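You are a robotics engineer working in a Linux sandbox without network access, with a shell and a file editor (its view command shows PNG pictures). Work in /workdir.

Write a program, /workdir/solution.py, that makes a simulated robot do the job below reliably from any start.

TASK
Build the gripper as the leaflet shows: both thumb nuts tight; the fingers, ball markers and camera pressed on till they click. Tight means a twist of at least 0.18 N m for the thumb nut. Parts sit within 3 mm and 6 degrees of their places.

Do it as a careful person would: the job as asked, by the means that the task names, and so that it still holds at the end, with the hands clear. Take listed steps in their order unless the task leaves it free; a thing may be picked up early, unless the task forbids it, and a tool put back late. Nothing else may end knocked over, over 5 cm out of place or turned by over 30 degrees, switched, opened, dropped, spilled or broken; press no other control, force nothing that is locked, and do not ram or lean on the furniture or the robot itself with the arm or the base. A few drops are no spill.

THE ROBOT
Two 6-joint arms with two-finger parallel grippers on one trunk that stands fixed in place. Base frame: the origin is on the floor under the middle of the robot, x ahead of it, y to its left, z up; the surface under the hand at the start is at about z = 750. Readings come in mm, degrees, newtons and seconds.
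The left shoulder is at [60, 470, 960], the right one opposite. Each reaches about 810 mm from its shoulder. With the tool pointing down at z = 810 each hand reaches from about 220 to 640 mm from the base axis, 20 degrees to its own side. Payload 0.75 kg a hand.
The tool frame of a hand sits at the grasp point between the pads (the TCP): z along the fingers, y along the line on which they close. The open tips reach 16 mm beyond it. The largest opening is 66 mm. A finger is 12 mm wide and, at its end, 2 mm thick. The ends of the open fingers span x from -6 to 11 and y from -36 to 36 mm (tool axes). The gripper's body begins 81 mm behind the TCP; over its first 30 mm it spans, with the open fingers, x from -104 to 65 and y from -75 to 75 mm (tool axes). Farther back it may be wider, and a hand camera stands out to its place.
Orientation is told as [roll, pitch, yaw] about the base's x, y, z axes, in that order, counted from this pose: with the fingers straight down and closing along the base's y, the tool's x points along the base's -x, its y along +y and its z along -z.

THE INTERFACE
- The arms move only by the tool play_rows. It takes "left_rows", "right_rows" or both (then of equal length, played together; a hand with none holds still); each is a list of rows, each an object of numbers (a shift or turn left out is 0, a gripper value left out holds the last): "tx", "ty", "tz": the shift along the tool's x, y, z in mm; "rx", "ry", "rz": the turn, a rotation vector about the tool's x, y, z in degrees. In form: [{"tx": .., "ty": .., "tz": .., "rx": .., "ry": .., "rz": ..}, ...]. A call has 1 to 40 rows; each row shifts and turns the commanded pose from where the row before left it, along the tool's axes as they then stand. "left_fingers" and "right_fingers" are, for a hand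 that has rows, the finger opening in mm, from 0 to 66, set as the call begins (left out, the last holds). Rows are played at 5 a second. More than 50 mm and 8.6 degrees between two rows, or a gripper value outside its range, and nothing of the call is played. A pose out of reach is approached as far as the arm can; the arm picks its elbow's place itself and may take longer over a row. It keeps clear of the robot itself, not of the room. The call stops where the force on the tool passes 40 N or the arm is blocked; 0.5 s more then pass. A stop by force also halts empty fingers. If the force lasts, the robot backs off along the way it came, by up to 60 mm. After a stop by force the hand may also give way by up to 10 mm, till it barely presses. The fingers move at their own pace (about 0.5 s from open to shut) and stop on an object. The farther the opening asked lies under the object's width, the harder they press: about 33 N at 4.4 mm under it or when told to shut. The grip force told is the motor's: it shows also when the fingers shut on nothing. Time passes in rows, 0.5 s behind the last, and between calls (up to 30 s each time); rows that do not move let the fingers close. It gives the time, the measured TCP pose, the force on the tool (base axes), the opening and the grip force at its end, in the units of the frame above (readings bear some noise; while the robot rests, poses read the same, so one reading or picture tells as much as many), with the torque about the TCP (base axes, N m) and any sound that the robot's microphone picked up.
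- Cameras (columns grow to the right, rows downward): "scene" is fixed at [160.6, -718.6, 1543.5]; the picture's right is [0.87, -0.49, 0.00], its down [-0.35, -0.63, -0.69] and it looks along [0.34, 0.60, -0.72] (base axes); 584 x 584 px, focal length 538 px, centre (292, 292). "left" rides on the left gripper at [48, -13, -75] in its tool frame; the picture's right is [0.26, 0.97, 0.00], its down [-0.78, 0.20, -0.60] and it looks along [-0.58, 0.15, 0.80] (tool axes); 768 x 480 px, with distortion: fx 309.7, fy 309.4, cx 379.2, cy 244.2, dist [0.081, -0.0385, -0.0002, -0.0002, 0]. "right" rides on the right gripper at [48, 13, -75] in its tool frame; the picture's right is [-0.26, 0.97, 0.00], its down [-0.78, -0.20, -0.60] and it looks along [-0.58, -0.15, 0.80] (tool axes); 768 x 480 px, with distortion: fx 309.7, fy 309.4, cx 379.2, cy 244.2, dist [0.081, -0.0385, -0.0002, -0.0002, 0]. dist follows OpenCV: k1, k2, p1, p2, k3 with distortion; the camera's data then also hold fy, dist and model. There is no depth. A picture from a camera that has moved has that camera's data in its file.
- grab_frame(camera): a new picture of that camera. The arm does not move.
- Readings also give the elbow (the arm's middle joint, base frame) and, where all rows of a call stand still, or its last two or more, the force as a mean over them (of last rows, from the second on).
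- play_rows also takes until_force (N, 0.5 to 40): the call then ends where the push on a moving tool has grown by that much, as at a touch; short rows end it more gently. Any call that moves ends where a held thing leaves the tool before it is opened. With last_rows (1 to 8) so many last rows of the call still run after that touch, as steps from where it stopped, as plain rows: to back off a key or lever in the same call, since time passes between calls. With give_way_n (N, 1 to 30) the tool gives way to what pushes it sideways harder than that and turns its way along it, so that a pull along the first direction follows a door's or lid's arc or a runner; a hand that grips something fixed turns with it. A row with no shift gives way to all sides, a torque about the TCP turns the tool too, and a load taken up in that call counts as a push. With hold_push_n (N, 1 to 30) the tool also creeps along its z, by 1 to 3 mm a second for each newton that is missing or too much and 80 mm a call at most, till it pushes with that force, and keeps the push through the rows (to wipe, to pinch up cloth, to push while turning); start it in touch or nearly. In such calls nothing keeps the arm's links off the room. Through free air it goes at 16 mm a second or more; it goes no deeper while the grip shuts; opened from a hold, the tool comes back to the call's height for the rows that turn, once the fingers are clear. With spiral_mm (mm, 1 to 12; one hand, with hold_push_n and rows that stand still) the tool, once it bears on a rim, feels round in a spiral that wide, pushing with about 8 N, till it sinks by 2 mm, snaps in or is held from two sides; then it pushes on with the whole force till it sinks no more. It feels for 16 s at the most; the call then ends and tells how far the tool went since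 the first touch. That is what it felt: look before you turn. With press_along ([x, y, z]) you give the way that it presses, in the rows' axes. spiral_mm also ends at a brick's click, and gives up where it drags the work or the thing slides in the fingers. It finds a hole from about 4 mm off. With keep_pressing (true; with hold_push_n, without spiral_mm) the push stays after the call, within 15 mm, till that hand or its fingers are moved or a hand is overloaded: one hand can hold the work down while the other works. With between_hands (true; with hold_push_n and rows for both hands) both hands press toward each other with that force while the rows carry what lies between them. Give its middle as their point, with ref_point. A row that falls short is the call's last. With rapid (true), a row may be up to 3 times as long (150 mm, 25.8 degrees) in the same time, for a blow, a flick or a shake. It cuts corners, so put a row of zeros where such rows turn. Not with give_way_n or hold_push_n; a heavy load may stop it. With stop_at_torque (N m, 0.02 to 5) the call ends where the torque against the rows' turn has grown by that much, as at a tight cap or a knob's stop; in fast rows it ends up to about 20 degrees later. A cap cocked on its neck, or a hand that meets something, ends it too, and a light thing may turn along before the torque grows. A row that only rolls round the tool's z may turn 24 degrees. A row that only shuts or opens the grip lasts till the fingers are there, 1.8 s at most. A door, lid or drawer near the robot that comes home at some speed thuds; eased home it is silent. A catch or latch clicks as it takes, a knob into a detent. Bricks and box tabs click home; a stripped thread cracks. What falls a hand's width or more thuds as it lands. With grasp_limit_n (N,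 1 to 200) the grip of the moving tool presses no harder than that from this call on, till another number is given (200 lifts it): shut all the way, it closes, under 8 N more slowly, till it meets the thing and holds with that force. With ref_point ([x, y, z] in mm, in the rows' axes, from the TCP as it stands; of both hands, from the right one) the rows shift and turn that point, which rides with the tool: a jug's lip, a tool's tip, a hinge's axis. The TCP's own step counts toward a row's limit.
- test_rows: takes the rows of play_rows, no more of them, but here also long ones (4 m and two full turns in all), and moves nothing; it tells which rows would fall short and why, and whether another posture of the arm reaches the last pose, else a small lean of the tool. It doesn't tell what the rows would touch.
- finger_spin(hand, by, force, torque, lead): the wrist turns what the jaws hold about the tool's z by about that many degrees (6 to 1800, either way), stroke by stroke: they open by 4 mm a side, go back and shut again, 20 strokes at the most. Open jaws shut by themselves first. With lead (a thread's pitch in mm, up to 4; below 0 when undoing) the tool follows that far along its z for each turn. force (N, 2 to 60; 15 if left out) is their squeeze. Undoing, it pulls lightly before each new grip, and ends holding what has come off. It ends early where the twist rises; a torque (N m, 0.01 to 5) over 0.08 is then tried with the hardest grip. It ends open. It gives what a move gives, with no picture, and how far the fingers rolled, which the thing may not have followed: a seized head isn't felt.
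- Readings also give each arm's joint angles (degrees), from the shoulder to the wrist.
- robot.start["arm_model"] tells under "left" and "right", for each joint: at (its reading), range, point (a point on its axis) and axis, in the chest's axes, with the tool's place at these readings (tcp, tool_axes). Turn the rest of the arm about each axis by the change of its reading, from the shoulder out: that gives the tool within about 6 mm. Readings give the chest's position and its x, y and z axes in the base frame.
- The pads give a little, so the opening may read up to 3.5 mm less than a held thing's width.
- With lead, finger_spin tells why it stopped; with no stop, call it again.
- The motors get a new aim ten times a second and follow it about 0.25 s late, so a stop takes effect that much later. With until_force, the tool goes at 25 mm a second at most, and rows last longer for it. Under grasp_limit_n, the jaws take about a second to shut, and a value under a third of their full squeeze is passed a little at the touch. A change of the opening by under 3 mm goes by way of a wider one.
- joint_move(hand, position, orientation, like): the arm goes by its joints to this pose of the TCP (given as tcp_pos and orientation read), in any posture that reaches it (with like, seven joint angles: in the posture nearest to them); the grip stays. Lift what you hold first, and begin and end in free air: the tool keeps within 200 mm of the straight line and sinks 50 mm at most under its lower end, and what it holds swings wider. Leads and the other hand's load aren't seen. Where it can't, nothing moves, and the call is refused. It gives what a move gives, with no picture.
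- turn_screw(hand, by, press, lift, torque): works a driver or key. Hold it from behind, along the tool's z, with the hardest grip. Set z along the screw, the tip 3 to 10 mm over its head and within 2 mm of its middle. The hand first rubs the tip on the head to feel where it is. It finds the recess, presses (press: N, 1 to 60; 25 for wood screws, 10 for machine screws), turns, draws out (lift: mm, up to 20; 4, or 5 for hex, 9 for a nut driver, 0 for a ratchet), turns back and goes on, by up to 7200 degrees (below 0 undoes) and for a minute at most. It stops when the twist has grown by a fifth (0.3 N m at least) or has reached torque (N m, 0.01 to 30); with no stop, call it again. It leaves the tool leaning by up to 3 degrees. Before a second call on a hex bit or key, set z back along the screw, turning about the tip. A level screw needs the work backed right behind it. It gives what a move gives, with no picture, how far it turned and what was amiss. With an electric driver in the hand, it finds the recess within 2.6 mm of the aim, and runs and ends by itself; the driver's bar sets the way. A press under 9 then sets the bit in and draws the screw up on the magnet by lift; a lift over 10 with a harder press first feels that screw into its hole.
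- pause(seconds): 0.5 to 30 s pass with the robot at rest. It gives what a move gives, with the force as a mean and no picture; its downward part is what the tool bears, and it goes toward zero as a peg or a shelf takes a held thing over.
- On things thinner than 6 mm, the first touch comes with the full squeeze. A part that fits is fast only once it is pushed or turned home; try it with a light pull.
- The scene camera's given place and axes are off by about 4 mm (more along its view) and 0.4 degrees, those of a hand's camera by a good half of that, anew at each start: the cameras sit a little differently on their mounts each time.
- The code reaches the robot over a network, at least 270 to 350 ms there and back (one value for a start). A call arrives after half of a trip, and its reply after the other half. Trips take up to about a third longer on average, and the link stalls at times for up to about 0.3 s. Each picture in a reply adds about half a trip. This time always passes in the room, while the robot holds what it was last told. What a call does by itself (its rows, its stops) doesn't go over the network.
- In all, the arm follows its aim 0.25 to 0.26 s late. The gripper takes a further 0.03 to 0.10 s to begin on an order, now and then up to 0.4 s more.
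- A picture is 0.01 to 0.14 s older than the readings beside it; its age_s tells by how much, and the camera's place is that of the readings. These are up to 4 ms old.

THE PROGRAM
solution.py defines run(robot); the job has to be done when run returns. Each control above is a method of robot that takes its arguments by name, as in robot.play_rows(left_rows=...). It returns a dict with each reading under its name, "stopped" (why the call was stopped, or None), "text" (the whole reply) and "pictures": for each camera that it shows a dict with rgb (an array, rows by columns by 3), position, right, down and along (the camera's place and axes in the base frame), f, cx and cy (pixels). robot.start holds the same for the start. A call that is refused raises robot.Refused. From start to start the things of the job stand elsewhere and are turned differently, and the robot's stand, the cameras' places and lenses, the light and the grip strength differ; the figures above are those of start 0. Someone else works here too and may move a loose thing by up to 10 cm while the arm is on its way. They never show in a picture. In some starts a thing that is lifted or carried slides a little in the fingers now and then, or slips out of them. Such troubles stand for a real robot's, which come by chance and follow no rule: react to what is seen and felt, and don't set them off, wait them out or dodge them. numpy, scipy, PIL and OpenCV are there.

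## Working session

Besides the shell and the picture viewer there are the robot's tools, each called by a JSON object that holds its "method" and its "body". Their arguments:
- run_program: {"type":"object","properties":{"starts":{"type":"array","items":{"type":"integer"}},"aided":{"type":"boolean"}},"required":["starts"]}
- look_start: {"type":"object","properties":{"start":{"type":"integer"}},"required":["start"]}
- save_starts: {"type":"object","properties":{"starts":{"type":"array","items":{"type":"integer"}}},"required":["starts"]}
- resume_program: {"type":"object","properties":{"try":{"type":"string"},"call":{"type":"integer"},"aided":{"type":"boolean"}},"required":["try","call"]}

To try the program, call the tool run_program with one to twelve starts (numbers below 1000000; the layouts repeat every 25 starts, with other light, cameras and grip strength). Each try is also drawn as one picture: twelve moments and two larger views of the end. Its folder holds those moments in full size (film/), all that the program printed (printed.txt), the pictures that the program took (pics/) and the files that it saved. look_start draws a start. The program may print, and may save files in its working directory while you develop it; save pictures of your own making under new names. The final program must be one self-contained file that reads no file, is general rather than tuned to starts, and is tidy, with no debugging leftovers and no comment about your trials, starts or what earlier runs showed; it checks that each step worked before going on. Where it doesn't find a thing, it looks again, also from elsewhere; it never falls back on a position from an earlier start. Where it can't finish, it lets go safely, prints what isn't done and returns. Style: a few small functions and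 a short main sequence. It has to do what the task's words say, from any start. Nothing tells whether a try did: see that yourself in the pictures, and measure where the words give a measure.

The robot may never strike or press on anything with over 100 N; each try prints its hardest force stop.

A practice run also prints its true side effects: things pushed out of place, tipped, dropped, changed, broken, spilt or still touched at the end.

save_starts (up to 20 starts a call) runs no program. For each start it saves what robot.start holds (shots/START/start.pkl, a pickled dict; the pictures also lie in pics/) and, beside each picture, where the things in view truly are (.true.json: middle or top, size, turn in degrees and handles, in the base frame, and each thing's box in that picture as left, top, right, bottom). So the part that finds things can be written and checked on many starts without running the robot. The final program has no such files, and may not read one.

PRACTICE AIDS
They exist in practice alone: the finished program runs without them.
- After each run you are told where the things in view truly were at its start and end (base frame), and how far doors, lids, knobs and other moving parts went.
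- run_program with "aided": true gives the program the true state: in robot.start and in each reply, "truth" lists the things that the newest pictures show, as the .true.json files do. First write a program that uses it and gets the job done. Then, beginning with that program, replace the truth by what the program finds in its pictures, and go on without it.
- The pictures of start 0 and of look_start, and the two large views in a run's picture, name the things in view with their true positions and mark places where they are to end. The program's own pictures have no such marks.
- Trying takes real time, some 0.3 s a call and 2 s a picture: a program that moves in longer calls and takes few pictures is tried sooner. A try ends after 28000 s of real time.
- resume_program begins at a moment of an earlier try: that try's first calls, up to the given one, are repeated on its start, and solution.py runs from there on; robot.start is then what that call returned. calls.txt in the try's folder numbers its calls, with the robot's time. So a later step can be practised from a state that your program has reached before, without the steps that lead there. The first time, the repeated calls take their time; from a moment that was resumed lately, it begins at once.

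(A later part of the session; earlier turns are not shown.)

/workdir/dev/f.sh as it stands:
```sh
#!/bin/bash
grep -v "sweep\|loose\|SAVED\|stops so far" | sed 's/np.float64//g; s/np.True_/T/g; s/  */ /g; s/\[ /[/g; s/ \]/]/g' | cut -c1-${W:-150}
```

```bash
cd /workdir && cat src/e_find.py src/i_bench.py
```

```text
# ---------------------------------------------------------------- finding


class Cues:
    """A shot, made smaller: how much each pixel looks like each paint, and like an edge of each of eight directions."""

    MARGIN = 120

    def __init__(self, shot, scale):
        image = cv2.resize(shot.smooth, None, fx=scale, fy=scale, interpolation=cv2.INTER_AREA)
        free = cv2.resize(shot.free.astype(np.float32), None, fx=scale, fy=scale, interpolation=cv2.INTER_AREA) > 0.9
        self.scale = scale
        self.paints = self.padded(paint_maps(image / shot.white) * free)
        ways = edge_maps(image, shot.grain * scale) * free
        self.edges = self.padded(ways - 0.5 * np.roll(ways, 4, axis=0))
        self.busy = self.padded(np.minimum(*(np.array([cv2.blur(way, (11, 11)) for way in half]) for half in (ways[:4], ways[4:]))).max(0)[None])[0]

    def padded(self, maps):
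        return np.pad(maps.astype(np.float32), ((0, 0), (self.MARGIN,) * 2, (self.MARGIN,) * 2))

    def cells(self, pixels, reach=0):
        """Rows and columns of the maps for pixels of the shot."""
        cells = ((pixels[..., ::-1] + 0.5) * self.scale - 0.5).round().astype(int) + self.MARGIN
        return cells.clip(reach, np.array(self.busy.shape) - reach - 1)


def cues_of(shot, scale):
    if scale not in shot.cues:
        shot.cues[scale] = Cues(shot, scale)
    return shot.cues[scale]


def paint_maps(image):
    hue, purity, light = np.moveaxis(cv2.cvtColor(image.astype(np.float32), cv2.COLOR_RGB2HSV), 2, 0)
    grey = np.interp(purity * np.minimum(light / 0.3, 1), (0.22, 0.38), (1, 0))

    def tint(middle, width, least):
        return np.interp(np.abs(wrap(hue - middle)), (width, width + 7), (1, 0)) * np.interp(purity, (least - 0.12, least), (0, 1))

    return np.array([grey, grey * np.interp(light, (0.3, 0.45), (1, 0)), grey * np.interp(light, (0.4, 0.6), (0, 1)),
                     tint(48, 11, 0.35), tint(23, 8, 0.45), tint(358, 11, 0.42), tint(220, 14, 0.5), tint(135, 35, 0.28)])


def edge_maps(image, grain):
    along, down = (cv2.Sobel(image, cv2.CV_32F, *order) / 8 for order in ((1, 0), (0, 1)))
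    xx, yy, xy = (along * along).mean(2), (down * down).mean(2), (along * down).mean(2)
    energy, angle = np.hypot(xx - yy, 2 * xy), 0.5 * np.arctan2(2 * xy, xx - yy)
    strength = energy / (energy + (1.2 * grain + 0.018 * image.mean(2)) ** 2)
    return np.array([cv2.dilate(strength * np.cos(angle - k * math.pi / 8) ** 8, np.ones((3, 3))) for k in range(8)])


def seen_spots(shot, shape, pose, others=()):
    """The pixels and paints of the spots of a shape that face the camera."""
    local = inv(shot.pose) @ pose
    eye = inv(local)[:3, 3]
    rays = eye - shape.spots[:, :3]
    spots = shape.spots[(rays * shape.spots[:, 3:6]).sum(1) > 0.2 * np.linalg.norm(rays, axis=1)]
    for other, other_pose in [(shape, pose), *others]:
        if len(spots):
            to_other = inv(other_pose) @ pose
            spots = spots[~other.hides(apply(to_other, spots[:, :3]), apply(to_other, eye))]
    return shot.pixels(apply(local, spots[:, :3])), spots[:, 6].astype(int)


def colour_match(shot, shape, pose, others=()):
    pixels, paint = seen_spots(shot, shape, pose, others)
    shown = shot.sees(pixels)
    if shown.sum() < 3:
        return 0.5
    cues = cues_of(shot, 1.0)
    rows, columns = cues.cells(pixels[shown]).T
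    return float(cues.paints[paint[shown], rows, columns].mean())


def slide_template(shot, cues, shape, pose, reach):
    """Move the shape's look across the picture, up to `reach` cells each way. Gives the best score and its shift in pixels."""
    _, pixels, normal, _, weight = outline(shot, shape, pose, every=len(shape.edges) // 130 + 1, whole=True)
    spots, paint = seen_spots(shot, shape, pose)
    every = len(spots) // 14 + 1
    way = (np.arctan2(normal[:, 1], normal[:, 0]) * 8 / np.pi).round().astype(int) % 8
    score = 0
    for maps, layer, where, share in ((cues.edges, way, pixels, 0.6 * weight / (weight.sum() + 1e-9)),
                                      (cues.paints, paint[::every], spots[::every], np.full(len(paint[::every]), 0.4 / max(1, len(paint[::every]))))):
        rows, columns = (cues.cells(where, reach) - reach).T
        windows = np.lib.stride_tricks.sliding_window_view(maps, (2 * reach + 1,) * 2, axis=(1, 2))
        score = score + np.tensordot(share.astype(np.float32), windows[layer, rows, columns], 1)
    row, column = np.unravel_index(score.argmax(), score.shape)
    return float(score[row, column]), np.array([column - reach, row - reach]) / cues.scale


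def scan(shot, kind, spots, rests):
    """Rough poses for a kind of part near these spots of the table: (score, pose), best first."""
    shape, size, spacing, found = kind.shape, kind.shape.size, kind.spacing, []
    for spot in spots:
        seen = apply(inv(shot.pose), spot + (0, 0, min(shape.middle[2], 25)))
        pixel, zoom = shot.pixels(seen), shot.focal[0] / max(seen[2], 40)
        if seen[2] < 40 or not shot.sees(pixel + zoom * spacing / 2 * np.array([[0, 0], [1, 0], [-1, 0], [0, 1], [0, -1]])).any():
            continue
        cues = cues_of(shot, min(1.0, 2.0 ** round(math.log2(kind.detail / (size * zoom)))))
        reach = min(int(0.62 * spacing * zoom * cues.scale) + 2, 50)
        wide = reach + int(0.3 * size * zoom * cues.scale)
        row, column = cues.cells(pixel, wide)
        around = np.s_[row - wide:row + wide + 1, column - wide:column + wide + 1]
        if cues.busy[around].max() < 0.15 or cv2.blur(cues.paints[PAINTS.index(kind.paint)][around], (3, 3)).max() < 0.5:
            continue
        for rest in rests:
            upright = abs(rest[2, 2]) > 0.99
            span = 360 if not upright else 360 / kind.turns if kind.turns else 1
            for yaw in np.arange(0, span, 6 if kind.long else 10):
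                pose = shift(*spot) @ turn(z=yaw) @ rest
                score, offset = slide_template(shot, cues, shape, pose, reach)
                found.append((score, moved_in_picture(shot, pose, apply(pose, shape.middle), offset)))
    return sorted(found, key=lambda item: -item[0])


def moved_in_picture(shot, pose, point, offset):
    """The pose, shifted level so that its point moves by this offset in the picture."""
    pixel = shot.pixels(apply(inv(shot.pose), point)) + offset
    ray = shot.pose[:3, :3] @ np.r_[(pixel - shot.centre) / shot.focal, 1]
    return shift(*(shot.pose[:3, 3] + ray * (point[2] - shot.pose[2, 3]) / min(ray[2], -0.05) - point)) @ pose


def rest_poses(kind, fallen):
    """The ways that a part can lie, with its middle over the origin."""
    shape, rests = kind.shape, []
    for way in [np.eye(4)] + [turn(*angles) for angles in kind.falls] * fallen:
        corners = apply(way, corners_of(shape))
        rests.append(shift(*-apply(way, shape.middle)[:2], -corners[:, 2].min()) @ way)
    return rests


def corners_of(shape):
    """Points on the outside of a shape's blocks: their corners, or eight round each end."""
    points = []
    for *block, is_round in shape.blocks:
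        ring = [(np.cos(a), np.sin(a)) for a in np.arange(8) * np.pi / 4] if is_round else itertools.product((-1, 1), repeat=2)
        points += [np.array(block[:3]) + np.array(block[3:]) * (x, y, z) for x, y in ring for z in (-1, 1)]
    return np.array(points)


class Thing:
    """A part as it was seen."""

    def __init__(self, kind, pose, score=0.0):
        self.kind, self.shape, self.pose, self.score = kind, kind.shape, pose, score
        self.sure = score > (0.66 if self.upright else 0.72)
        self.looks = 0    # close looks that have agreed on its pose
        self.missed = []  # tool poses at which a grasp has failed

    @property
    def upright(self):
        return self.pose[2, 2] > 0.9

    @property
    def middle(self):
        return apply(self.pose, self.shape.middle)

    def off(self, pose):
        """How far (mm, degrees) it lies from a pose, not counting turns after which it looks the same."""
        angles = [gap_between(self.pose @ same, pose)[1] for same in alike(self.kind)]
        return (norm(self.middle - apply(pose, self.shape.middle)),
                min(angles) if self.kind.turns else acos(self.pose[:3, 2] @ pose[:3, 2]))


def alike(kind):
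    """The turns after which a part looks the same."""
    count = kind.turns or 24
    return [turn(z=360 * k / count) for k in range(count)]


def fit_thing(shot, kind, pose, others=(), tries=1):
    """Fit a rough pose of a part that lies about. With more tries than one it may lie well askew."""
    stands = pose[2, 2] > 0.99 and pose[2, 3] < TABLE + kind.wobble[0] + 7
    loose = (10, 12) if tries > 1 else kind.wobble if stands else np.maximum(kind.wobble, (4, 8))
    prior = belief(pose, 12, 12, loose[0], loose[1], loose[1], 10, axes=np.eye(4))
    starts = [pose @ untwist(step) for step in np.random.default_rng(0).normal(size=(tries - 1, 6)) * (4, 4, 7, 10, 5, 4)]
    pose, match, _ = best_fit(shot, [(kind.shape, np.eye(4))], prior, others, 1, (18, 12) * (tries > 1) + (9, 5, 3, 2), starts)
    shown = len(outline(shot, kind.shape, pose, others)[0]) / (len(outline(shot, kind.shape, pose, whole=True)[0]) + 1e-9)
    colour = colour_match(shot, kind.shape, pose, others)
    return Thing(kind, pose, match * min(1, 0.35 + 0.8 * colour) * min(1, 0.4 + 0.8 * shown) - 0.003 * surprise(pose, prior))


def spots_near(middle, radius, spacing, level=TABLE):
    steps = spacing * np.arange(-(radius // spacing) - 1, radius // spacing + 2)
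    return [np.array([middle[0] + x, middle[1] + y, level]) for x in steps for y in steps if math.hypot(x, y) < radius + spacing / 2]


def detect(shot, kind, spots, fallen=False, count=4, others=()):
    """Things of this kind near these spots of the table, best first."""
    rough = []
    for score, pose in scan(shot, kind, [spot + (0, 0, kind.wobble[0]) for spot in spots], rest_poses(kind, fallen)):
        if score < 0.4 or len(rough) == 3 * count:
            break
        near = [other for other in rough if norm(apply(other, kind.shape.middle) - apply(pose, kind.shape.middle)) < 25]
        if len(near) < (3 if count > 2 else 6) and all(max(np.divide(gap_between(other, pose), (5, 15))) > 1 for other in near):
            rough.append(pose)
    return distinct([fit_thing(shot, kind, pose, others) for pose in rough])


def distinct(things):
    """The things, best first, without those that stand where a better one does."""
    kept = []
    for thing in sorted(things, key=lambda thing: -thing.score - 0.04 * thing.upright):
        if not any(overlap(thing, other) for other in kept):
            kept.append(thing)
    return kept


def overlap(a, b):
    def inside(one, other):
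        return (np.abs(apply(inv(other.pose), one.middle) - other.shape.middle) < other.shape.high - other.shape.middle + 4).all()
    return inside(a, b) or inside(b, a)


def find_leaflet(picture):
    """The leaflet, which leans back facing the robot, by the layout of its print."""
    shot, layout, found = Shot(picture, camera_pose(picture)), np.ones((60, 84), np.float32), []
    for left, right, low, high in LEAFLET_PRINT:
        layout[low // 5:high // 5, left // 5 + 42:right // 5 + 42] = 0
    layout, grey = cv2.GaussianBlur(layout, (0, 0), 1), cv2.GaussianBlur((shot.rgb / shot.white).min(2).clip(0.45, 1), (0, 0), 1.2)
    across, up = np.meshgrid(np.arange(-548, 550, 5), np.arange(2, 300, 5))
    for x, yaw in itertools.product(range(540, 840, 8), range(-105, -74, 2)):
        plane = shift(x, 0, TABLE) @ turn(z=yaw) @ turn(x=63)
        pixels = shot.pixels(apply(inv(shot.pose) @ plane, np.dstack([across, up, 0 * up])))
        scores = cv2.matchTemplate(cv2.remap(grey, pixels.astype(np.float32), None, cv2.INTER_LINEAR), layout, cv2.TM_CCOEFF_NORMED)
        found.append(Thing(LEAFLET, plane @ shift(5 * scores.argmax() - 340), float(scores.max())))
    return max(found, key=lambda thing: thing.score)

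# ---------------------------------------------------------------- the bench


class Bench:
    """What the program knows of the table: the base, the parts built onto it and those that lie about."""

    def __init__(self, robot):
        self.robot, self.gauge = robot, Gauge()
        self.arms = {side: Arm(robot, side, self.gauge.errors[self.gauge.share(side)]) for side in SIDES}
        self.leaflet, self.loose, self.built = find_leaflet(robot.start["pictures"]["scene"]), [], {}
        self.base_lost = False
        self.lost_at = None  # where a part that is missing was last known to be
        self.moves = 0       # how often a part was only brought nearer since the last one was built on

    def clock(self):
        return max(arm.reply["clock"] for arm in self.arms.values())

    def place_of(self, step):
        return step.place if step.host is None else self.built[step.host] @ step.place

    def seat_of(self, step):
        return self.gauge.base @ self.place_of(step)

    def open_steps(self, kind):
        return [step for step in STEPS if step.kind is kind and step not in self.built]

    def likeliest(self, kind):
        """The best seen loose parts of a kind, as many as are still needed."""
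        parts = sorted((thing for thing in self.loose if thing.kind is kind), key=lambda thing: -thing.score - thing.sure)
        return parts[:len(self.open_steps(kind))]

    def assembly(self):
        base = self.gauge.base
        return [] if base is None else [Thing(BASE, base)] + [Thing(step.kind, base @ place) for step, place in self.built.items()]

    def things(self, without=None):
        """All that the hand must keep clear of."""
        fixed = [] if without is not None and without.kind is BASE else self.assembly()
        likely = [thing for kind in PARTS for thing in self.likeliest(kind) if thing.score > 0.55]
        return [self.leaflet, *fixed, *(thing for thing in self.loose if thing is not without and (thing.sure or thing in likely))]

    def members(self):
        return [(BASE.shape, np.eye(4))] + [(step.kind.shape, place) for step, place in self.built.items()]


def park_pose(side):
    return shift(250, SIDES[side] * 560, 1080) @ DOWN


def go(bench, arm, goal, opening=None):
    """Bring the tool to a pose in free air, with the other arm out of the way."""
    for other in bench.arms.values():
        if other is not arm and gap_between(other.pose, park_pose(other.side))[0] > 40:
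            travel(bench, other, park_pose(other.side))
    travel(bench, arm, goal, opening)


def travel(bench, arm, goal, opening=None):
    for _ in range(3):
        if arm.astray or arm.played > 150 and arm.load is None and strain(arm.side, arm.pose) < 2:
            arm.jump(joints_for(arm.side, raised(arm.side, arm.pose, 8)))
        arm.follow(route(arm, goal, bench.things(arm.load)), opening)
        if max(np.divide(gap_between(arm.pose, goal), (25, 12))) < 1:
            return
        log("travel stopped", arm.reply["text"][:300], twist(inv(goal) @ arm.pose))  #LOG
        arm.astray = True
    raise Stuck(f"the {arm.side} arm was stopped on its way")


def look(bench, arm, target, distance, slope, swing=0):
    """A shot of the target from about this distance, or None if the arm can't get there.

    The camera looks down and, by the slope, away from the shoulder; the swing (degrees) takes it round the target.
    """
    def fits(tool):
        balls = placed(tool, arm_balls(arm))
        return lowest(balls) > TABLE + (85 if distance > 190 else 70) and clearance(balls, bench.things()) > 30

    ray = apply(turn(z=heading(target - shoulder(arm.side)) + swing), (slope, 0, -1))
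    tool = view_pose(arm, target, distance, ray, fits)
    if tool is not None:
        with contextlib.suppress(Stuck):
            go(bench, arm, tool, 66 if arm.load is None else None)
            return take_shot(arm)


def nearer_arm(bench, point):
    return bench.arms["left" if point[1] > 0 else "right"]


def held(arm):
    """The arm's load, as something that hides what is behind it."""
    return [] if arm.load is None else [(arm.load.shape, arm.pose @ arm.load.pose)]


def covering(bench):
    """Long parts that lie loose on or beside the base, as things that hide it."""
    return hiding([thing for thing in bench.loose if thing.kind.long and thing.sure], [bench.gauge.base[:3, 3]])


def measure_base(bench, arm, shot, slack=(1.2, 0.6)):
    """Fit the assembly in a shot and learn from it. Gives the base's pose as this camera sees it, or None."""
    gauge, members, spread, poses = bench.gauge, bench.members(), bench.gauge.spread.copy(), []
    if arm.load is not None and arm.load.kind.long:  # it hides most of the base, so earlier views count for more
        slack = (0.5, 0.08)
    for more, tries, spans, least in ((slack, 1, (8, 4, 2), 0.52), (slack, 4, (12, 6, 3, 2), 0.48), ((8, 4), 14, (16, 9, 4, 2), 0.5)):
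        gauge.loosen(*more)
        prior = gauge.prior(arm)
        pose, match, stiffness = best_fit(shot, members, prior, held(arm) + covering(bench), tries, spans)
        poses.append(pose)
        log("  base", arm.side, round(match, 2), twist(inv(gauge.base) @ pose), round(surprise(pose, prior), 1))  #LOG
        keep(shot, "base", [(s, pose @ p) for s, p in members] + held(arm))  #LOG
        agreed = len(poses) == 3 and any(max(np.divide(gap_between(other, pose), (1.5, 1))) < 1 for other in poses[:2])
        if match > (0.38 if agreed else least) and surprise(pose, prior) < 40:
            return gauge.learn(arm, pose, stiffness)
    gauge.spread = spread


def base_guesses(bench):
    """Arms and poses (arm, pose) with which to look for the base: where it last was, then what a look round suggests."""
    last = bench.gauge.base
    kind, place = [(BASE, np.eye(4)), *((step.kind, place) for step, place in bench.built.items() if step.kind.long)][-1]
    if last is not None:
        yield from ((arm, last) for arm in bench.arms.values())
    for offset, arm in itertools.product([(0, 0), (40, 130), (40, -130), (-100, 0), (0, 280), (0, -280)], bench.arms.values()):
        middle = np.r_[np.add((450, 20) if last is None else last[:2, 3], offset), TABLE + place[2, 3]]
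        shot = look(bench, arm, middle, 330, 0.35)
        spots = spots_near(middle, 170, kind.spacing, middle[2] + 1 - kind.wobble[0])
        for thing in detect(shot, kind, spots, count=2)[:2] if shot else []:
            log("base?", round(thing.score, 2), twist(thing.pose))  #LOG
            if thing.score > 0.3:
                yield arm, thing.pose @ inv(place)


def find_base(bench):
    """Look over the middle of the table till the base, or the long part that covers it, is seen."""
    bench.base_lost = False
    if not any(confirm_base(bench, arm, pose) for arm, pose in base_guesses(bench)):
        raise Trouble("the base was not found")


def confirm_base(bench, arm, pose):
    """Take a closer look at what may be the base, lying either way round."""
    gauge = bench.gauge
    before, spread = gauge.base, gauge.spread.copy()
    gauge.base = shift(*pose[:2, 3], TABLE if before is None else before[2, 3]) @ turn(z=heading(pose[:3, 0]))
    if before is not None and before[:3, 0] @ pose[:3, 0] < 0:
        gauge.base = gauge.base @ HALVES[1]
    shot = look(bench, arm, apply(gauge.base, (0, 0, 25)), 260, 0.5)
    gauge.loosen(12, 4)
    if shot and settle_base(bench, arm, shot, HALVES):
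        return True
    gauge.base, gauge.spread = before, spread
    return False


def settle_base(bench, arm, shot, ways=HALVES[:1]):
    """Like measure_base, for a shot in which the base may lie far from where it is expected, or turned one of these ways."""
    gauge, members, fits = bench.gauge, bench.members(), []
    for way in ways:
        pose, match, _ = best_fit(shot, members, belief(gauge.base @ way, 14, 14, 7, 2.5, 2.5, 4), covering(bench), 25, (14, 8, 4, 2))
        colour = colour_match(shot, BASE.shape, pose, [(shape, pose @ place) for shape, place in members[1:]] + covering(bench))
        fits.append((match + colour + 0.12 * (way is ways[0]), gauge.base @ way, pose))
        log("  way", round(match, 2), round(colour, 2))  #LOG
    _, gauge.base, pose = max(fits, key=lambda fit: fit[0])
    pose, match, stiffness = refine(shot, members, pose, gauge.prior(arm), covering(bench), (3, 2))
    log("  settle", arm.side, round(match, 2), twist(inv(gauge.base) @ pose))  #LOG
    keep(shot, "settle", [(s, pose @ p) for s, p in members])  #LOG
    found = match > (0.52 if bench.built else 0.6)
    if found:
        gauge.learn(arm, pose, stiffness)
    return found


def calibrate(bench, arm):
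    """Learn an arm's errors from views of the base from all sides."""
    good = 0
    for swing in (0, 75, 150, 210, 285, 20, 110, 250, 330, 180):
        shot = look(bench, arm, apply(bench.gauge.base, (0, 0, 20)), 230 if good else 280, 0.7, swing)
        if shot:
            seen = good > 1 and measure_base(bench, arm, shot, (0.1, 0.05)) is not None
            good += seen or settle_base(bench, arm, shot)
        if good == 6:
            return True
    return False


def table_cells(bench):
    """Points all over the part of the table that the arms can reach."""
    cells = [np.array([x, y, TABLE]) for y in range(-675, 676, 45) for x in range(235, 830, 45)]
    return [cell for cell in cells if min(norm(cell - shoulder(side)) for side in SIDES) < 810
            and clearance(np.array([[*cell, 0]]), [bench.leaflet]) > 10]


def in_sight(bench, shot, cell, distance):
    points = cell + np.array([(-18, -18, 0), (18, -18, 0), (-18, 18, 0), (18, 18, 0), (0, 0, 45)])
    seen = apply(inv(shot.pose), points)
    return (norm(seen[0]) < distance and (seen[:, 2] > 0.55 * norm(seen[0])).all() and shot.sees(shot.pixels(seen)).all()
            and not any(hidden(shot, cell + (0, 0, 15), thing) for thing in bench.things() if thing.kind.long))


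def hidden(shot, point, thing):
    to_own = inv(thing.pose)
    return thing.shape.hides(apply(to_own, [point]), apply(to_own, shot.pose[:3, 3]))[0]


def key_points(kind):
    """The points of a part's underside that must come into line."""
    half = 0.9 * kind.shape.high[0] * bool(kind.turns)
    return np.array([(-half, 0, 0), (half, 0, 0)])


def started(step, seat, pose, play=4.0):
    """Whether a part at this pose has begun to go into its place."""
    points = apply(inv(seat) @ pose, key_points(step.kind))
    return (pose[2, 2] > 0.95 and norm(points.mean(0)[:2]) < play
            and -4 < points[:, 2].max() < step.depth + (2 if step.finish == "screw" else -3))


def possible(bench, thing):
    """Whether a loose part can be there: not inside the assembly, unless it is going into its place."""
    return (clearance(balls_of(thing) * (1, 1, 1, 0), bench.assembly()) > -4
            or any(started(step, bench.seat_of(step), thing.pose) for step in bench.open_steps(thing.kind)))


def notice(bench, shot, kinds, cells, fallen):
    """Add the parts that a shot shows near these cells to the loose ones."""
    fixed = [bench.leaflet] + bench.assembly()
    for kind in kinds:
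        for thing in detect(shot, kind, distant(cells, 60) if kind.long else cells, fallen, 5, hiding(fixed[1:], cells)):
            if (thing.score > 0.42 and clearance(np.array([[*thing.middle, 0]]), fixed) > 1 and not hidden(shot, thing.middle, bench.leaflet)
                    and possible(bench, thing) and not any(other.kind is kind and overlap(thing, other) for other in fixed)):
                bench.loose.append(thing)
    bench.loose = distinct(bench.loose)


def hiding(things, points):
    """Those of the things that are near enough to hide something at these points, as (shape, pose)."""
    return [(thing.shape, thing.pose) for thing in things
            if any(norm(thing.middle - point) < 70 + thing.shape.size / 2 for point in points)]


def sweep(bench, kinds, cells, distance, fallen=False, swing=0):
    """Look at these cells of the table, first ones first, and notice parts. Pauses after each look."""
    cells = [cell for cell in cells if clearance(np.array([[*cell + (0, 0, 5), 0]]), bench.assembly()) > 0]
    while cells:
        target = np.mean([cell for cell in cells if norm(cell - cells[0]) < 0.4 * distance], axis=0)
        arm = nearer_arm(bench, target)
        shot = look(bench, arm, target, distance, 0.45, swing)
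        shown = [norm(cell - target) < 40 or cell is cells[0] or bool(shot) and in_sight(bench, shot, cell, 1.35 * distance) for cell in cells]
        if shot:
            notice(bench, shot, kinds, list(itertools.compress(cells, shown)), fallen)
            keep(shot, "sweep", [(t.shape, t.pose) for t in bench.loose])  #LOG
        log("sweep", arm.side, target, bool(shot), sum(shown), len(cells))  #LOG
        cells = [cell for cell, done in zip(cells, shown) if not done]
        yield


def survey(bench):
    """Find the base, learn the arms' errors and look for all parts."""
    for side, arm in bench.arms.items():
        arm.jump(joints_for(side, park_pose(side)))
    again = find_leaflet(bench.robot.grab_frame(camera="scene")["pictures"]["scene"])
    bench.leaflet = max(bench.leaflet, again, key=lambda thing: thing.score)
    find_base(bench)
    for arm in bench.arms.values():
        if not calibrate(bench, arm):
            find_base(bench)
            calibrate(bench, arm)
        log("errors", arm.errors, twist(bench.gauge.base))  #LOG
    for _ in sweep(bench, PARTS, table_cells(bench), 300):
        pass
    return True
```

```bash
cd /workdir && cat dev/p2.py; cat tmp/up.py; sed -n '/===== 5/,$p' runs/028_start318/log.txt | dev/f.sh | head -90
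```

```text
exec(open('/workdir/dev/env.py').read())
OUT=[]
log=lambda *a:OUT.append(a[1]) if a[0]=='plans' else 0
locate=lambda b,k:b.likeliest(k)
class B(Bench):
        d=pickle.load(open(path,'rb'));s.gauge=Gauge();s.gauge.__dict__.update(d['gauge']);th=lambda t:t and Thing(KINDS[t[0]],t[1],t[2])
        s.leaflet=th(d['leaflet']);s.loose=[th(t) for t in d['loose']];s.lost_at=None;s.moves=0;s.built={STEPS[i]:p for i,p in d['built']}
        s.arms={k:type('A',(),dict(side=k)) for k in SIDES}
for r in sys.argv[1:]:
    b=B(r);base=Thing(BASE,b.gauge.base);t0=time.time()
    path=plan_slide(base.pose,b.things(base),0);print(r,end=' ')
    if path:
        p=plan_carry(base,[(0,path[-1])],b.things(base),30,40,path[::2]);print(p and(p.side,p.grasp.pitch,round(p.cost,1)),twist(path[-1])[[0,1,5]].round(),end=': ');b.gauge.base=path[-1]
    for s in STEPS[len(b.built):]:
        t0=time.time();print(s.kind.name[-6:],end=' ')
        for _ in range(4):
            try:p,d=choose(b,s.kind)
            except Trouble:print('NONE',[t.middle.round().tolist() for t in locate(b,s.kind)],end='');b.built[b.open_steps(s.kind)[0]]=b.place_of(s);break
            b.loose.remove(p.thing);print(f"{p.side[0]}{p.grasp.pitch}/{p.cost:.0f}{'' if d else '>%d,%d '%tuple(p.goal[:2,3])}",end='')
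            if d:b.built[d]=inv(b.gauge.base)@p.goal;b.moves=0;break
            b.loose.append(Thing(s.kind,p.goal,.9));b.moves+=1
        print(f' ({time.time()-t0:.0f}s)' if time.time()-t0>4 else '',end=' | ')
    print(flush=True)
exec(open('/workdir/dev/p2.py').read().split('for r in sys.argv')[0])
names=sys.argv[1].split(',')
for kind in [k for k in PARTS if k.name.split()[-1] in names]:
  k0=[i for i,s in enumerate(STEPS) if s.kind is kind][0]
  for ri,rest in enumerate(rest_poses(kind,True)[1:]):
    for P in ((600,-430,754),(700,300,754)):
      print(kind.name,kind.falls[ri],P,end=': ')
      for yaw in range(0,360,72):
        b=B('runs/025_start120/state_after13.pkl');b.built={s:p for s,p in b.built.items() if STEPS.index(s)<k0};b.loose=[Thing(kind,shift(*P)@turn(z=yaw)@rest,.9)];t0=time.time()
        for _ in range(3):
            try:p,d=choose(b,kind)
            except Trouble:print('NONE',end='');break
            b.loose.remove(p.thing);print(f"{p.side[0]}{p.grasp.pitch}/{p.cost:.0f}{'' if d else '>U ' if p.goal[2,2]>.9 else '>L '}",end='')
            if d or p.goal[2,2]>.9:break
            b.loose.append(Thing(kind,p.goal,.9));b.moves+=1
        print(f'({time.time()-t0:.0f}s)' if time.time()-t0>6 else '',end=' | ')
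      print(flush=True)
254|627 ===== 5 rack wall 867
254|627 plans [((10.4), 4, 'right', -30, 11.5, 31.5, [707.0, -361.0, 770.0], T), ((9.4), None, 'right', -30, 11.5, 31.5, [707.0, -361.0, 770.0], T)]
256|634 refit rack [(0.74)] [-1.7 1.01 -3.11 -0.02 0.11 -0.04] True off 7
258|639 creep 2.38 [3.41 0. 1.21 -0.05 0.33 0.35]
259|642 creep 0.34 [0.63 -0.18 0.54 -0.19 0.24 0.11]
260|642 refit rack [(0.62)] [-2.47 0.17 -2.85 -0.29 -0.61 -0.11] True off 10
261|645 creep 0.64 [0.55 -0.19 -0.26 0.1 0.03 -0.04]
263|649 at grasp [0.51 0.15 0.3 0.1 0.13 -0.26] gap 10.9 11.5
265|652 load rack [0.61, 0.61] [0.26 -0.33 -2.52 0.14 -2.07 0.28] gap 10.9
267|660 load rack [0.63] [0. 0.04 -0.36 -0.14 -0.55 -0.12] gap 10.9
268|664 creep 4.18 [0.29 -3.98 -1.46 0.39 0.49 -0.91]
269|666 creep 1.69 [0.58 -1.39 -0.84 0.14 0.23 -0.19]
270|668 put [-1.4 -0.5 -1.9 -0.13 0.2 0.04]
272|672 plans [((1.7), 4, 'right', 0, 11.5, 31.5, [319.0, -245.0, 771.0], T)]
275|676 refit rack [(0.55)] [1.05 0.07 -2.76 0.32 0.32 -0.53] True off 3
277|681 creep 0.78 [-0.45 0.6 -0.99 -0.08 -0.13 0.21]
278|681 refit rack [(0.51), (0.45)] [-0.34 0.63 -4.95 0.45 -0.47 -0.22] True off 7
280|687 at grasp [1.47 0.05 -0.09 -0.15 -0.16 0.46] gap 9.8 11.5
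282|690 load rack [0.49, 0.56] [1.18 -0.03 -6.13 0.84 -3.87 -0.36] gap 9.8
284|695 load rack [0.71] [0.19 0.05 -0.33 -0.04 0.06 0.04] gap 9.8
284|695 base right 0.61 [0.12 -0.61 1.29 -0.35 -0.47 0.95] 13.5
284|695 line 3.64 [3.55 -1.77 -9.9 0.44 -0.13 1.65]
285|698 creep 3.05 [2.49 -1.05 3.25 -0.18 0.35 0.54]
286|701 creep 1.25 [-0.7 -0.81 -1.5 0.13 -0.15 0.04]
287|701 load rack [0.67] [-0.05 0.04 -0.17 -0.04 -0. -0.12] gap 9.8
287|701 base right 0.57 [-0.17 -0.22 0.54 -0.35 -0.36 -0.01] 5.8
287|701 line 1.24 [-0.56 -0.75 -2.01 0.17 -0.15 -0.11]
288|704 creep 1.09 [0.57 0.34 2.62 -0.11 0.45 0.1]
289|707 creep 1.52 [-0.86 -0.74 -2.25 0.34 -0.38 0.17]
290|707 load rack [0.68] [0.02 0.04 -0.27 0.06 -0.04 -0.03] gap 9.8
290|707 base right 0.59 [-0.07 -0.03 0.48 -0.3 -0.38 -0.02] 5.2
290|707 line 1.4 [-0.65 -0.67 -2.48 0.42 -0.51 0.13]
291|710 creep 0.76 [-0.48 0.58 0.22 -0.03 0.03 -0.15]
292|710 load rack [0.72] [0.03 0.05 0.09 0.03 -0.17 0.] gap 9.8
292|710 base right 0.58 [-0.22 -0.27 -0.09 -0.29 -0.21 -0.01] 2.6
292|710 line 0.57 [-0.34 0.44 -0.13 0.05 -0.05 -0.14]
293|713 peck [0.15 0.4 7.4 0.15 -0.23 0.17] [2.3, 1.5, 5.9] False
294|713 load rack [0.72] [0.01 0.02 -0.1 -0.01 -0.12 -0.09] gap 9.8
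294|713 base right 0.5 [0.29 -0.21 -0.65 0.12 0.03 -0.39] 2.0
294|713 base right 0.5 [0.33 -0.23 -0.59 0.11 0.04 -0.43] 1.7
294|713 at [-0.61 0.88 7.86 -0.2 -0.32 0.68]
295|719 bear 2.5 2.5 [0.09 -0.51 8.1 -0.12 -0.1 0.31] [-6.4, -12.4, 2.6] False
296|719 load rack [0.72] [0.03 0.02 -0.06 0.01 -0. -0.15] gap 9.8
296|719 base right 0.57 [0.09 0.31 -0.51 -0.22 0.13 0.22] 2.3
296|719 at [0.02 -1.08 8.31 0.19 -0.2 0.23]
297|725 bear 2.5 4 [0.4 -1.44 8.03 -0.11 -0.32 0.4] [-6.2, -11.2, 5.3] False
298|725 load rack [0.72] [0.01 -0.01 -0.05 -0.08 -0. 0.] gap 9.8
298|725 base right 0.52 [0.2 -0.26 -0.46 0.2 0.01 -0.17] 1.6
298|725 at [0.25 -0.8 8.05 -0.56 -0.23 0.58]
301|729 load rack [0.71] [0.03 0.03 -0.05 0.02 -0.09 -0.05] gap 9.8
301|729 base right 0.63 [-0.08 -0.07 0.13 0.09 0.49 -0.4] 5.3
301|729 line 1.16 [-0.29 0.14 -12.11 0.1 0.29 -0.68]
302|732 creep 1.19 [0.85 0.26 1.86 -0.36 0.29 -0.04]
303|735 creep 0.61 [-0.52 -0.16 0.52 0.13 -0.04 -0.15]
304|735 load rack [0.71] [0. 0.01 -0.11 0.01 0.01 0.05] gap 9.8
304|735 base right 0.61 [0.12 -0.07 -0.16 0.16 0.37 -0.05] 3.3
304|735 line 0.78 [-0.6 -0.33 0.18 0.05 -0.05 -0.15]
305|738 peck [-0.08 -0.09 7.94 0.24 -0.13 -0.] [-0.1, -1.8, 6.3] False
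306|738 load rack [0.71] [-0.01 -0.01 0.02 -0. -0.06 -0.03] gap 9.8
306|738 base right 0.55 [0.05 -0.11 -0.15 0.21 0.23 0.1] 2.0
306|738 at [-0.04 0.12 7.9 0.15 -0. -0.08]
307|741 lowered [-1.06 0.88 7.42 0.34 0.2 -0.06] [-1.2, -1.0, 12.8] False
308|741 load rack [0.72] [0.01 -0.03 -0.22 -0.1 0.31 -0.] gap 9.8
308|741 base right 0.56 [0.13 0.3 -0.51 0.5 0.21 -0.07] 6.9
308|741 height 8.1
309|743 bear 4 0 [-1.73 0.03 8.01 0.08 0.48 0.05] [3.5, 5.4, 8.1] False
310|743 load rack [0.71] [-0.01 -0.01 0.01 -0.13 0.21 -0.04] gap 9.8
310|743 base right 0.6 [-0.3 -0.06 0.12 -0.21 0.22 0.31] 2.2
310|743 height 7.8
311|750 bear 4 2.5 [-1.48 -1.35 7.61 -0.15 0.05 0.41] [-5.4, -11.1, 6.2] False
312|750 load rack [0.71] [-0.02 0.02 -0.11 -0.02 0.18 -0.04] gap 9.8
312|750 base right 0.66 [0.15 -0.16 -0.23 0.1 0.44 -0.41] 4.6
312|750 height 8.2
313|756 bear 4 3.5 [-0.95 -0.93 7.86 -0.17 0.24 0.13] [-5.8, -11.0, 6.2] False
314|756 load rack [0.7] [0.01 -0.01 0.05 0.02 0.06 -0.01] gap 9.8
314|756 base right 0.62 [-0.04 0.19 -0.56 0.06 0.24 0.33] 2.4
314|756 height 8.3
317|760 load rack [0.71] [-0.02 -0. 0.19 0.01 -0.01 0.02] gap 9.8
317|760 base right 0.62 [0.09 -0.06 -0.04 0.31 0.15 -0.41] 2.8
317|760 line 1.8 [0.23 -0.81 -15.95 -0.08 0.2 -1.01]
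318|763 creep 1.68 [1.47 0.29 1.26 0.06 0.24 0.01]
319|765 creep 0.43 [0.24 0.16 0.21 -0.07 -0.06 0.21]
320|765 load rack [0.7] [-0.03 -0. 0. 0.01 0.16 0.03] gap 9.8
320|765 base right 0.61 [-1.5 0.89 1.06 0.48 0.43 0.03] 13.0
320|765 line 1.77 [1.17 0.67 1.57 -0.28 0.42 0.26]
321|768 creep 0.26 [-0.18 0.05 -0.19 -0.19 -0.08 -0.05]
322|768 load rack [0.7] [-0. -0.01 0.01 0.04 0. 0.04] gap 9.8
322|768 base right 0.62 [1.04 -0.53 -0.04 0.27 0.09 0.12] 2.4
322|768 line 1.24 [-0.95 -0.46 -1.26 -0.05 -0.3 0.12]
323|772 peck [-0.39 -0.11 4.75 0.44 0.23 0.25] [1.0, 1.4, 3.4] False
```

```bash
cd /workdir && sed -n '/===== 5/,$p' runs/028_start318/log.txt | dev/f.sh | sed -n '91,125p'; python dev/p2.py runs/028_start320/state_after11.pkl; grep -n "" runs/028_start320/log.txt | sed -n '/===== 12/,$p' | dev/f.sh | head -30
```

```text
324|772 load rack [0.71] [-0.01 -0.02 -0.01 0.03 0.09 -0.01] gap 9.8
324|772 base right 0.61 [0.05 -0.16 -0.69 0.31 0.17 0.06] 4.0
324|772 at [-0.36 0.1 5.39 0.39 0.04 0.2]
325|774 lowered [-0.16 0.08 0.9 0.09 -0.07 0.09] [-1.8, -3.4, 7.1] False
326|774 load rack [0.68] [-0.04 -0.03 0.16 0.04 -0. -0.03] gap 9.8
326|774 base right 0.62 [0.25 0.7 0.02 0.55 -0.05 0.16] 6.5
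326|774 height 0.2
330|786 base right 0.23 [-0.96 -0.08 0.93 -0.25 0.08 0.11] 4.6
330|786 base right 0.24 [-1.1 -0.48 0.13 -0.43 0.05 0.1] 4.2
330|786 base right 0.24 [6.03 -0.86 -0.18 0.25 0.02 0.9] 2.0
335|803 way 0.3 0.93
335|803 way 0.23 0.76
335|803 settle left 0.3 [-2.03 4.13 0.15 0.39 -0.5 0.15]
338|819 way 0.29 0.46
338|819 way 0.26 0.27
338|819 settle right 0.22 [-0.12 0.33 1.28 -0.09 -0.08 -0.33]
344|847 base? 0.22 [200.83 -3.5 813.57 -7.62 -5.24 82.12]
344|847 base? 0.17 [200.09 -3.82 796.3 4.89 -5.48 74.28]
350|873 base? 0.2 [296.92 -8.77 802.35 11.13 -12.35 144.71]
350|873 base? 0.19 [312.77 34.99 816.13 -4.02 -12.01 145.92]
358|906 base? 0.22 [251.2 -126.81 813.94 -2.7 -7.41 65.97]
358|906 base? 0.18 [255.4 -136.05 836.11 -21.45 6.48 75.18]
364|930 base? 0.23 [99.2 -53.37 815.75 -1.98 -9.58 102.14]
364|930 base? 0.15 [216.47 -91.68 802.26 9.26 11.74 95.43]
370|956 base? 0.2 [252.75 276.37 810.69 9.15 22.83 99.46]
370|956 base? 0.18 [219.56 258.53 800.22 -6.84 -5.07 101.7]
378|990 base? 0.2 [417.08 -210.26 781.56 14.07 -7.11 57.1]
378|990 base? 0.13 [284.26 -376.32 784.67 3.2 -15.91 52.25]
380|996 base right 0.23 [0.02 -0.05 -0.76 -0.3 -0.01 -0.31] 3.2
380|996 base right 0.22 [-0.16 0.13 -0.9 -0.45 -0.08 -0.34] 5.8
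380|996 base right 0.22 [-0.23 0.14 -0.76 -0.42 -0.15 -0.35] 4.8
380|996 TROUBLE rack it does not sit in its place
383|1012 base left 0.33 [-2.79 3.67 0.51 0.33 0.2 0.29] 5.3
383|1012 base left 0.35 [-2.76 4. 0.42 0.2 0.15 -0.02] 4.1
383|1012 base left 0.35 [-2.81 3.95 0.53 0.12 0.15 0.02] 1.2
runs/028_start320/state_after11.pkl marker NONE [[755.0, -205.0, 776.0]] | camera r-10/3 | 
625:592|1447 ===== 12 ball marker wall 2090
626:594|1452 refit ball marker [(0.71)] [1.15 -1.78 -2.07 0.08 -0.12 -0.06] True off 10
627:594|1452 plans []
628:594|1452 TROUBLE ball marker there is no way to take it
629:596|1456 refit ball marker [(0.72)] [0.05 0.05 -1.53 0.02 -0.07 -0.15] True off 11
630:596|1456 plans []
631:596|1456 TROUBLE ball marker there is no way to take it
632:598|1461 refit ball marker [(0.71)] [0.19 0.18 -0.5 0.06 0.03 -0.08] True off 11
633:598|1461 plans []
634:598|1461 TROUBLE ball marker there is no way to take it
635:600|1465 refit ball marker [(0.71)] [0.14 0.12 -0.79 -0.02 -0.07 -0.11] True off 12
636:600|1465 plans []
637:600|1465 TROUBLE ball marker there is no way to take it
638:603|1482 refit ball marker [(0.7), (0.72)] [-0.06 -0.07 1.68 -0.21 0.02 -0.07] True off 11
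639:603|1482 plans []
640:603|1482 TROUBLE ball marker there is no way to take it
641:606|1488 refit ball marker [(0.71)] [-0.57 0.15 0.25 -0.1 -0.05 -0.02] True off 11
642:606|1488 plans []
643:606|1488 TROUBLE ball marker there is no way to take it
644:608|1492 refit ball marker [(0.73)] [-0.09 0.03 0.34 -0.09 -0.04 0.04] True off 11
645:608|1492 plans []
646:608|1492 TROUBLE ball marker there is no way to take it
647:608|1492 SKIPPED 12
649:608|1492 ===== 13 camera wall 2157
650:608|1492 plans [((2.6), 13, 'right', -10, 34, 54, [401.0, -258.0, 770.0], T)]
651:611|1509 refit camera [(0.73)] [-0.23 -2.23 -3.46 -0.61 0.12 1.01] True off 11
652:613|1514 creep 0.44 [-0.31 0.43 -0.77 0.14 -0.04 -0.18]
653:614|1514 refit camera [(0.73)] [0.13 0.28 -0.38 -0.41 0.05 -0.05] True off 10
654:616|1520 at grasp [0.22 -1.01 1.23 -0.05 -0.18 0.28] gap 33.0 34
655:618|1523 load camera [0.76] [-0.36 -0.02 -1.56 0.31 0.22 0.14] gap 33.0
```

```bash
cd /workdir && cat src/f_arm.py src/g_hand.py
```

```text
# ---------------------------------------------------------------- the arms

SIDES = {"left": 1, "right": -1}
UPPER_ARM, FOREARM, HAND = np.array([59.55, 0, 300]), 300.0, 199.75
REACH = 595.0
LIMITS = np.array([[-170, -100, 14, -125, 10, -166], [170, 66, 172, 125, 121, 166]])
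SAG = np.array([0, -1.15, -0.55, 0, -0.05, 0])           # degrees from a resting joint to its command
FRICTION = np.array([0.2, 0.65, 0.5, 0.25, 0.22, 0.45])  # degrees by which a moving joint trails
STIFFNESS = np.array([150, 160, 160, 20, 20, 10])        # N m a radian
TRUNK = (865, 910, 960, 1000), (208, 187, 150, 130)      # heights, and the least x of the hand's body at each


def shoulder(side):
    return np.array([60, 470 * SIDES[side], 960.0])


def links(side, q):
    """The frames of the six joints and of the tool."""
    spin = -SIDES[side]
    steps = (shift(*shoulder(side)) @ turn(z=spin * q[0]), turn(y=q[1]), shift(*UPPER_ARM) @ turn(y=q[2]),
             shift(z=FOREARM) @ turn(z=spin * q[3]), turn(y=q[4]), turn(z=spin * q[5]), shift(z=HAND))
    return list(itertools.accumulate(steps, np.matmul))


def tool_at(side, q):
    return links(side, q)[-1]


def wrist_of(side, tool):
    return tool[:3, 3] - HAND * tool[:3, 2] - shoulder(side)


def joints_for(side, tool):
    wrist, upper, spin = wrist_of(side, tool), norm(UPPER_ARM), -SIDES[side]
    span = np.clip(norm(wrist), 60, upper + FOREARM - 0.01)
    kink = heading(UPPER_ARM[[2, 0]])
    swing = heading(wrist)
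    lean = heading((wrist[2], norm(wrist[:2]))) - kink - acos((upper ** 2 + span ** 2 - FOREARM ** 2) / (2 * upper * span))
    bend = 180 + kink - acos((upper ** 2 + FOREARM ** 2 - span ** 2) / (2 * upper * FOREARM))
    rest = (turn(z=swing) @ turn(y=lean + bend)).T @ tool
    return np.array([spin * swing, lean, bend, spin * heading(rest[:, 2]), acos(rest[2, 2]), spin * heading((-rest[2, 0], rest[2, 1]))])


def crowding(gap, wanted):
    return np.inf if gap < 0 else 6 * max(0, 1 - gap / wanted) ** 2


def strain(side, tool):
    """How awkward a pose is for the arm: 0 is easy, infinite is out of reach."""
    span = norm(wrist_of(side, tool))
    if span > REACH:
        return np.inf
    q, body = joints_for(side, tool), apply(tool, [(0, -35, -80), (0, 35, -80), (0, 0, -150)])
    if (q < LIMITS[0]).any() or (q > LIMITS[1]).any():
        return np.inf
    excess = np.array([(span - 560) / 25, (abs(q[5]) - 140) / 20, (30 - q[4]) / 15, abs(q[3]) / 90]).clip(0)
    return excess @ excess + crowding((body[:, 0] - np.interp(body[:, 2], *TRUNK)).min(), 20)


def give(side, q, point, force):
    """By how many degrees the commands must lie beyond the joints for the hand to push with this force at this point."""
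    frames = links(side, q)
    axes = [frame[:3, 1] if k in (1, 2, 4) else -SIDES[side] * frame[:3, 2] for k, frame in enumerate(frames[:6])]
    torque = [np.cross(point - frame[:3, 3], force) @ axis / 1000 for frame, axis in zip(frames, axes)]
    return np.degrees(torque / STIFFNESS)


def read_pose(reply, side):
    pose = shift(*reply[side + "_tcp_pos"])
    pose[:3, :3] = Rotation.from_euler("xyz", reply[side + "_orientation"], degrees=True).as_matrix()
    return pose @ DOWN


def camera_pose(picture):
    pose = shift(*picture["position"])
    pose[:3, :3] = Rotation.from_matrix(np.array([picture["right"], picture["down"], picture["along"]]).T).as_matrix()
    return pose


class Trouble(Exception):
    """Something did not work."""


class Stuck(Trouble):
    """An arm did not get where it was sent."""


class Arm:
    """One arm. `errors` holds the offsets of its six joint readings and of its camera's mount."""

    def __init__(self, robot, side, errors):
        self.robot, self.side, self.errors = robot, side, errors
        self.mount = inv(read_pose(robot.start, side)) @ camera_pose(robot.start["pictures"][side])
        self.load, self.origin = None, None  # the part in the jaws, and its pose when it was taken
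        self.sag, self.white, self.clicked = SAG, None, False
        self.note(robot.start)
        self.command, self.astray = self.raw, True
        self.played = 0  # rows since the command was last known exactly; it wanders a little with each

    def note(self, reply):
        self.raw = joints_for(self.side, read_pose(reply, self.side))
        self.gap = reply[self.side + "_finger_gap"]
        self.reply = reply
        self.listen(reply)

    def listen(self, reply):
        """Keep track of whether the held part has clicked home, and not come off again."""
        for sound in re.findall(r"\b(snap|pop)\b", reply["text"].partition("heard")[2]):
            self.clicked = sound == "snap"

    @property
    def q(self):
        return self.raw + self.errors[:6]

    @property
    def pose(self):
        return tool_at(self.side, self.q)

    def camera(self, change=np.zeros(12)):
        return tool_at(self.side, self.q + change[:6]) @ self.mount @ untwist(self.errors[6:] + change[6:])

    def play(self, commands, fingers=None, **options):
        """Send joint commands as rows. False if the robot stopped on the way."""
        rows, last = [], tool_at(self.side, self.command)
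        for q in commands:
            goal = tool_at(self.side, q)
            rolls = norm(twist(inv(last) @ goal)[:5]) < 1e-5
            count = int(max(np.divide(gap_between(last, goal), (49, 23.5 if rolls else 8.4)))) + 1
            for pose in [blend(last, goal, (k + 1) / count) for k in range(count)]:
                rows.append(dict(zip(("tx", "ty", "tz", "rx", "ry", "rz"), twist(inv(last) @ pose).round(4).tolist())))
                last = pose
        if fingers is not None:
            options[self.side + "_fingers"] = float(np.clip(fingers, 0, 66))
        self.played += len(rows)
        for first in range(0, len(rows), 40):
            self.note(self.robot.play_rows(**{self.side + "_rows": rows[first:first + 40]}, **options))
            stopped = bool(self.reply["stopped"]) or "short" in self.reply["text"]
            self.command, self.astray = self.raw if stopped else commands[-1], self.astray or stopped
            if self.load is not None and (self.gap < 4 or "left the tool" in self.reply["text"]):
                self.origin = None
                raise Trouble("it slipped out of the jaws")
            if stopped:
                return False
        return True

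    def jump(self, q):
        """Go by the joints, in free air. This also makes the command known again."""
        command = q - self.errors[:6] + self.sag
        goal = tool_at(self.side, command)
        angles = Rotation.from_matrix((goal @ DOWN)[:3, :3]).as_euler("xyz", degrees=True)
        try:
            self.note(self.robot.joint_move(hand=self.side, position=goal[:3, 3].tolist(), orientation=angles.tolist(),
                                            like=np.insert(command, 2, 0).tolist()))
        except self.robot.Refused:
            log("jump refused")  #LOG
            return
        self.astray, self.played = bool(self.reply["stopped"]), 0
        self.command = self.raw if self.astray else command

    def follow(self, path, fingers=None, extra=0.0, **options):
        """Go through these joint angles, with commands that lead each joint by its friction, and by `extra` more."""
        lead, here, commands = np.clip(self.command - self.raw, self.sag - 1.6 * FRICTION, self.sag + 1.6 * FRICTION), self.q, []
        for q in path:
            lead = np.clip(lead + 2.5 * (q - here), np.minimum(lead, self.sag - FRICTION), np.maximum(lead, self.sag + FRICTION))
            commands.append(q - self.errors[:6] + lead)
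            here = q
        return self.play(np.array(commands) + extra, fingers, **options)

    def line(self, goal, step=20.0, start=None, angle=6.0):
        """Joint angles along a straight line of the tool."""
        start = self.pose if start is None else start
        count = int(max(np.divide(gap_between(start, goal), (step, angle)))) + 1
        return [joints_for(self.side, blend(start, goal, (k + 1) / count)) for k in range(count)]

    def slide(self, goal, step=20.0):
        return self.follow(self.line(goal, step))

    def set_fingers(self, opening):
        self.play([self.command] * 3, opening)

    def let_go(self, opening):
        """Open the jaws, with the joints pushing neither way."""
        self.load = None
        self.play([self.raw + self.sag] * 3, opening)

# ---------------------------------------------------------------- the hand's own shape

# Sections of one finger: z, x from, x to, and its inner and outer side (from the gripping face).
FINGER_SECTIONS = np.array([[16, -5, 8.5, 0, 2.5], [0, -8, 12, 0, 7], [-20, -16, 17, 2, 14], [-40, -25, 23, 4, 21],
                            [-55, -30, 30, 5, 25], [-81, -25, 25, 0, 25]])
FINGER_OUTLINE = np.array([[-2, 0, 16.5], [8, 0, 16.5], [8, 2.5, 16.5], [-28, 9, -53], [-28, 25, -53], [19, 5, -39],
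                           [23, 20, -45], [24, 7, -56], [26, 25, -57], [0, 8, -68], [15, 25, -70]])
PAD = np.array([1.5, 0, 8])  # the middle of a grip, from the TCP
APPROACH = 65.0              # how far back along its fingers the hand waits before a grip


@functools.lru_cache(256)
def hand_balls(opening):
    """Balls (x, y, z, radius) that cover the hand, in the tool's axes."""
    balls = []
    for z in (16, 12, 8, 4, 0, -6, -12, -18, -25, -32, -40, -48, -56, -66, -76):
        low, high, inner, outer = (np.interp(-z, -FINGER_SECTIONS[:, 0], column) for column in FINGER_SECTIONS.T[1:])
        middle, half = (low + high) / 2, (high - low) / 2
        across = [(middle + part * half, inner) for part in (-1, -0.5, 0, 0.5, 1)] + [(middle + part * half, outer) for part in (-0.7, 0, 0.7)]
        balls += [(x, k * (opening / 2 + y), z, 0) for x, y in across for k in (-1, 1)]
    balls += [(x, y, -97, 16) for x in (-12, 12) for y in np.linspace(-61, 61, 9)]
    balls += [(54, y, -78, 14) for y in (-13, 13)] + [(35, 0, -90, 12)]
    balls += [(x, y, z, 22) for x, z in ((-83, -120), (-80, -140), (-50, -145)) for y in (-8, 8)]
    balls += [(0, 0, z, 42) for z in (-135, -170, -205)]
    return np.array(balls, float)


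def take_shot(arm):
    """A new picture of the arm's camera, with the fingers marked as hiding what is behind them."""
    reply = arm.robot.grab_frame(camera=arm.side)
    arm.listen(reply)
    shot = Shot(reply["pictures"][arm.side], arm.camera(), arm.white)
    arm.white = shot.white
    for k in (-1, 1):
        shot.cover(apply(inv(shot.pose) @ arm.pose, (FINGER_OUTLINE + (0, arm.gap / 2, 0)) * (1, k, 1)), 5)
    return shot


def view_pose(arm, target, distance, ray, fits):
    """A tool pose from which the camera sees the target along (about) this ray, clear of the fingers and their load."""
    sight = arm.mount[:3, :3] @ (0, -0.33 if arm.load is None else -0.55, 1)
    outward, options = heading(target - shoulder(arm.side)), []
    for swing, tilt, roll in itertools.product((0, -40, 40), range(-10, 65, 10), range(-150, 151, 30)):
        tool = turn(z=outward + swing) @ turn(y=-tilt) @ DOWN @ turn(z=roll)
        way = tool[:3, :3] @ sight / norm(sight)
        tool[:3, 3] = target - distance * way - tool[:3, :3] @ arm.mount[:3, 3]
        cost = strain(arm.side, tool) + (acos(way @ ray / norm(ray)) / 12) ** 2
        if cost < np.inf:
            options.append((cost + np.abs(joints_for(arm.side, tool) - arm.q)[3:].sum() / 150, tool))
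    return next((tool for _, tool in sorted(options, key=lambda option: option[0]) if fits(tool)), None)


class Gauge:
    """A Kalman filter for the errors of both arms' readings and for the pose of the base, fed by pictures of the base."""

    ARM_SPREAD = [0.7, 0.7, 0.7, 2.5, 2.5, 2.5, 2.2, 2.2, 2.2, 0.3, 0.3, 0.3]
    NOISE = np.diag(np.square([0.5, 0.5, 0.5, 0.2, 0.2, 0.12]))

    def __init__(self):
        self.errors = np.zeros(24)
        self.spread = np.diag(np.square(self.ARM_SPREAD * 2 + [40, 40, 2, 0.1, 0.1, 10]))
        self.base = None

    def share(self, side):
        return slice(0, 12) if side == "left" else slice(12, 24)

    def loosen(self, distance, angle):
        self.spread[24:, 24:] += np.diag(np.square([distance, distance, 0, 0, 0, angle]))

    def rates(self, arm):
        """How the base's apparent pose changes with each unknown."""
        rates, seen = np.zeros((6, 30)), inv(self.base) @ arm.camera()
        changes = [twist(seen @ inv(arm.camera(step)) @ self.base) / 0.01 for step in 0.01 * np.eye(12)]
        rates[:, self.share(arm.side)], rates[:, 24:] = np.array(changes).T, np.eye(6)
        return rates

    def prior(self, arm):
        rates = self.rates(arm)
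        return self.base, np.linalg.inv(rates @ self.spread @ rates.T + self.NOISE)

    def learn(self, arm, pose, stiffness):
        """Take in a fit that was made with `prior`. Gives the fitted pose as the corrected camera sees it."""
        weight, seen = self.prior(arm)[1], inv(arm.camera()) @ pose
        gain = self.spread @ self.rates(arm).T @ weight
        change = gain @ twist(inv(self.base) @ pose)
        self.spread -= gain @ (np.linalg.inv(weight) - np.linalg.inv(stiffness)) @ gain.T
        self.spread[:24, :24] += np.diag(np.square(0.015 * np.array(self.ARM_SPREAD * 2)))
        self.errors += change[:24]
        self.base = self.base @ untwist(change[24:])
        return arm.camera() @ seen
```

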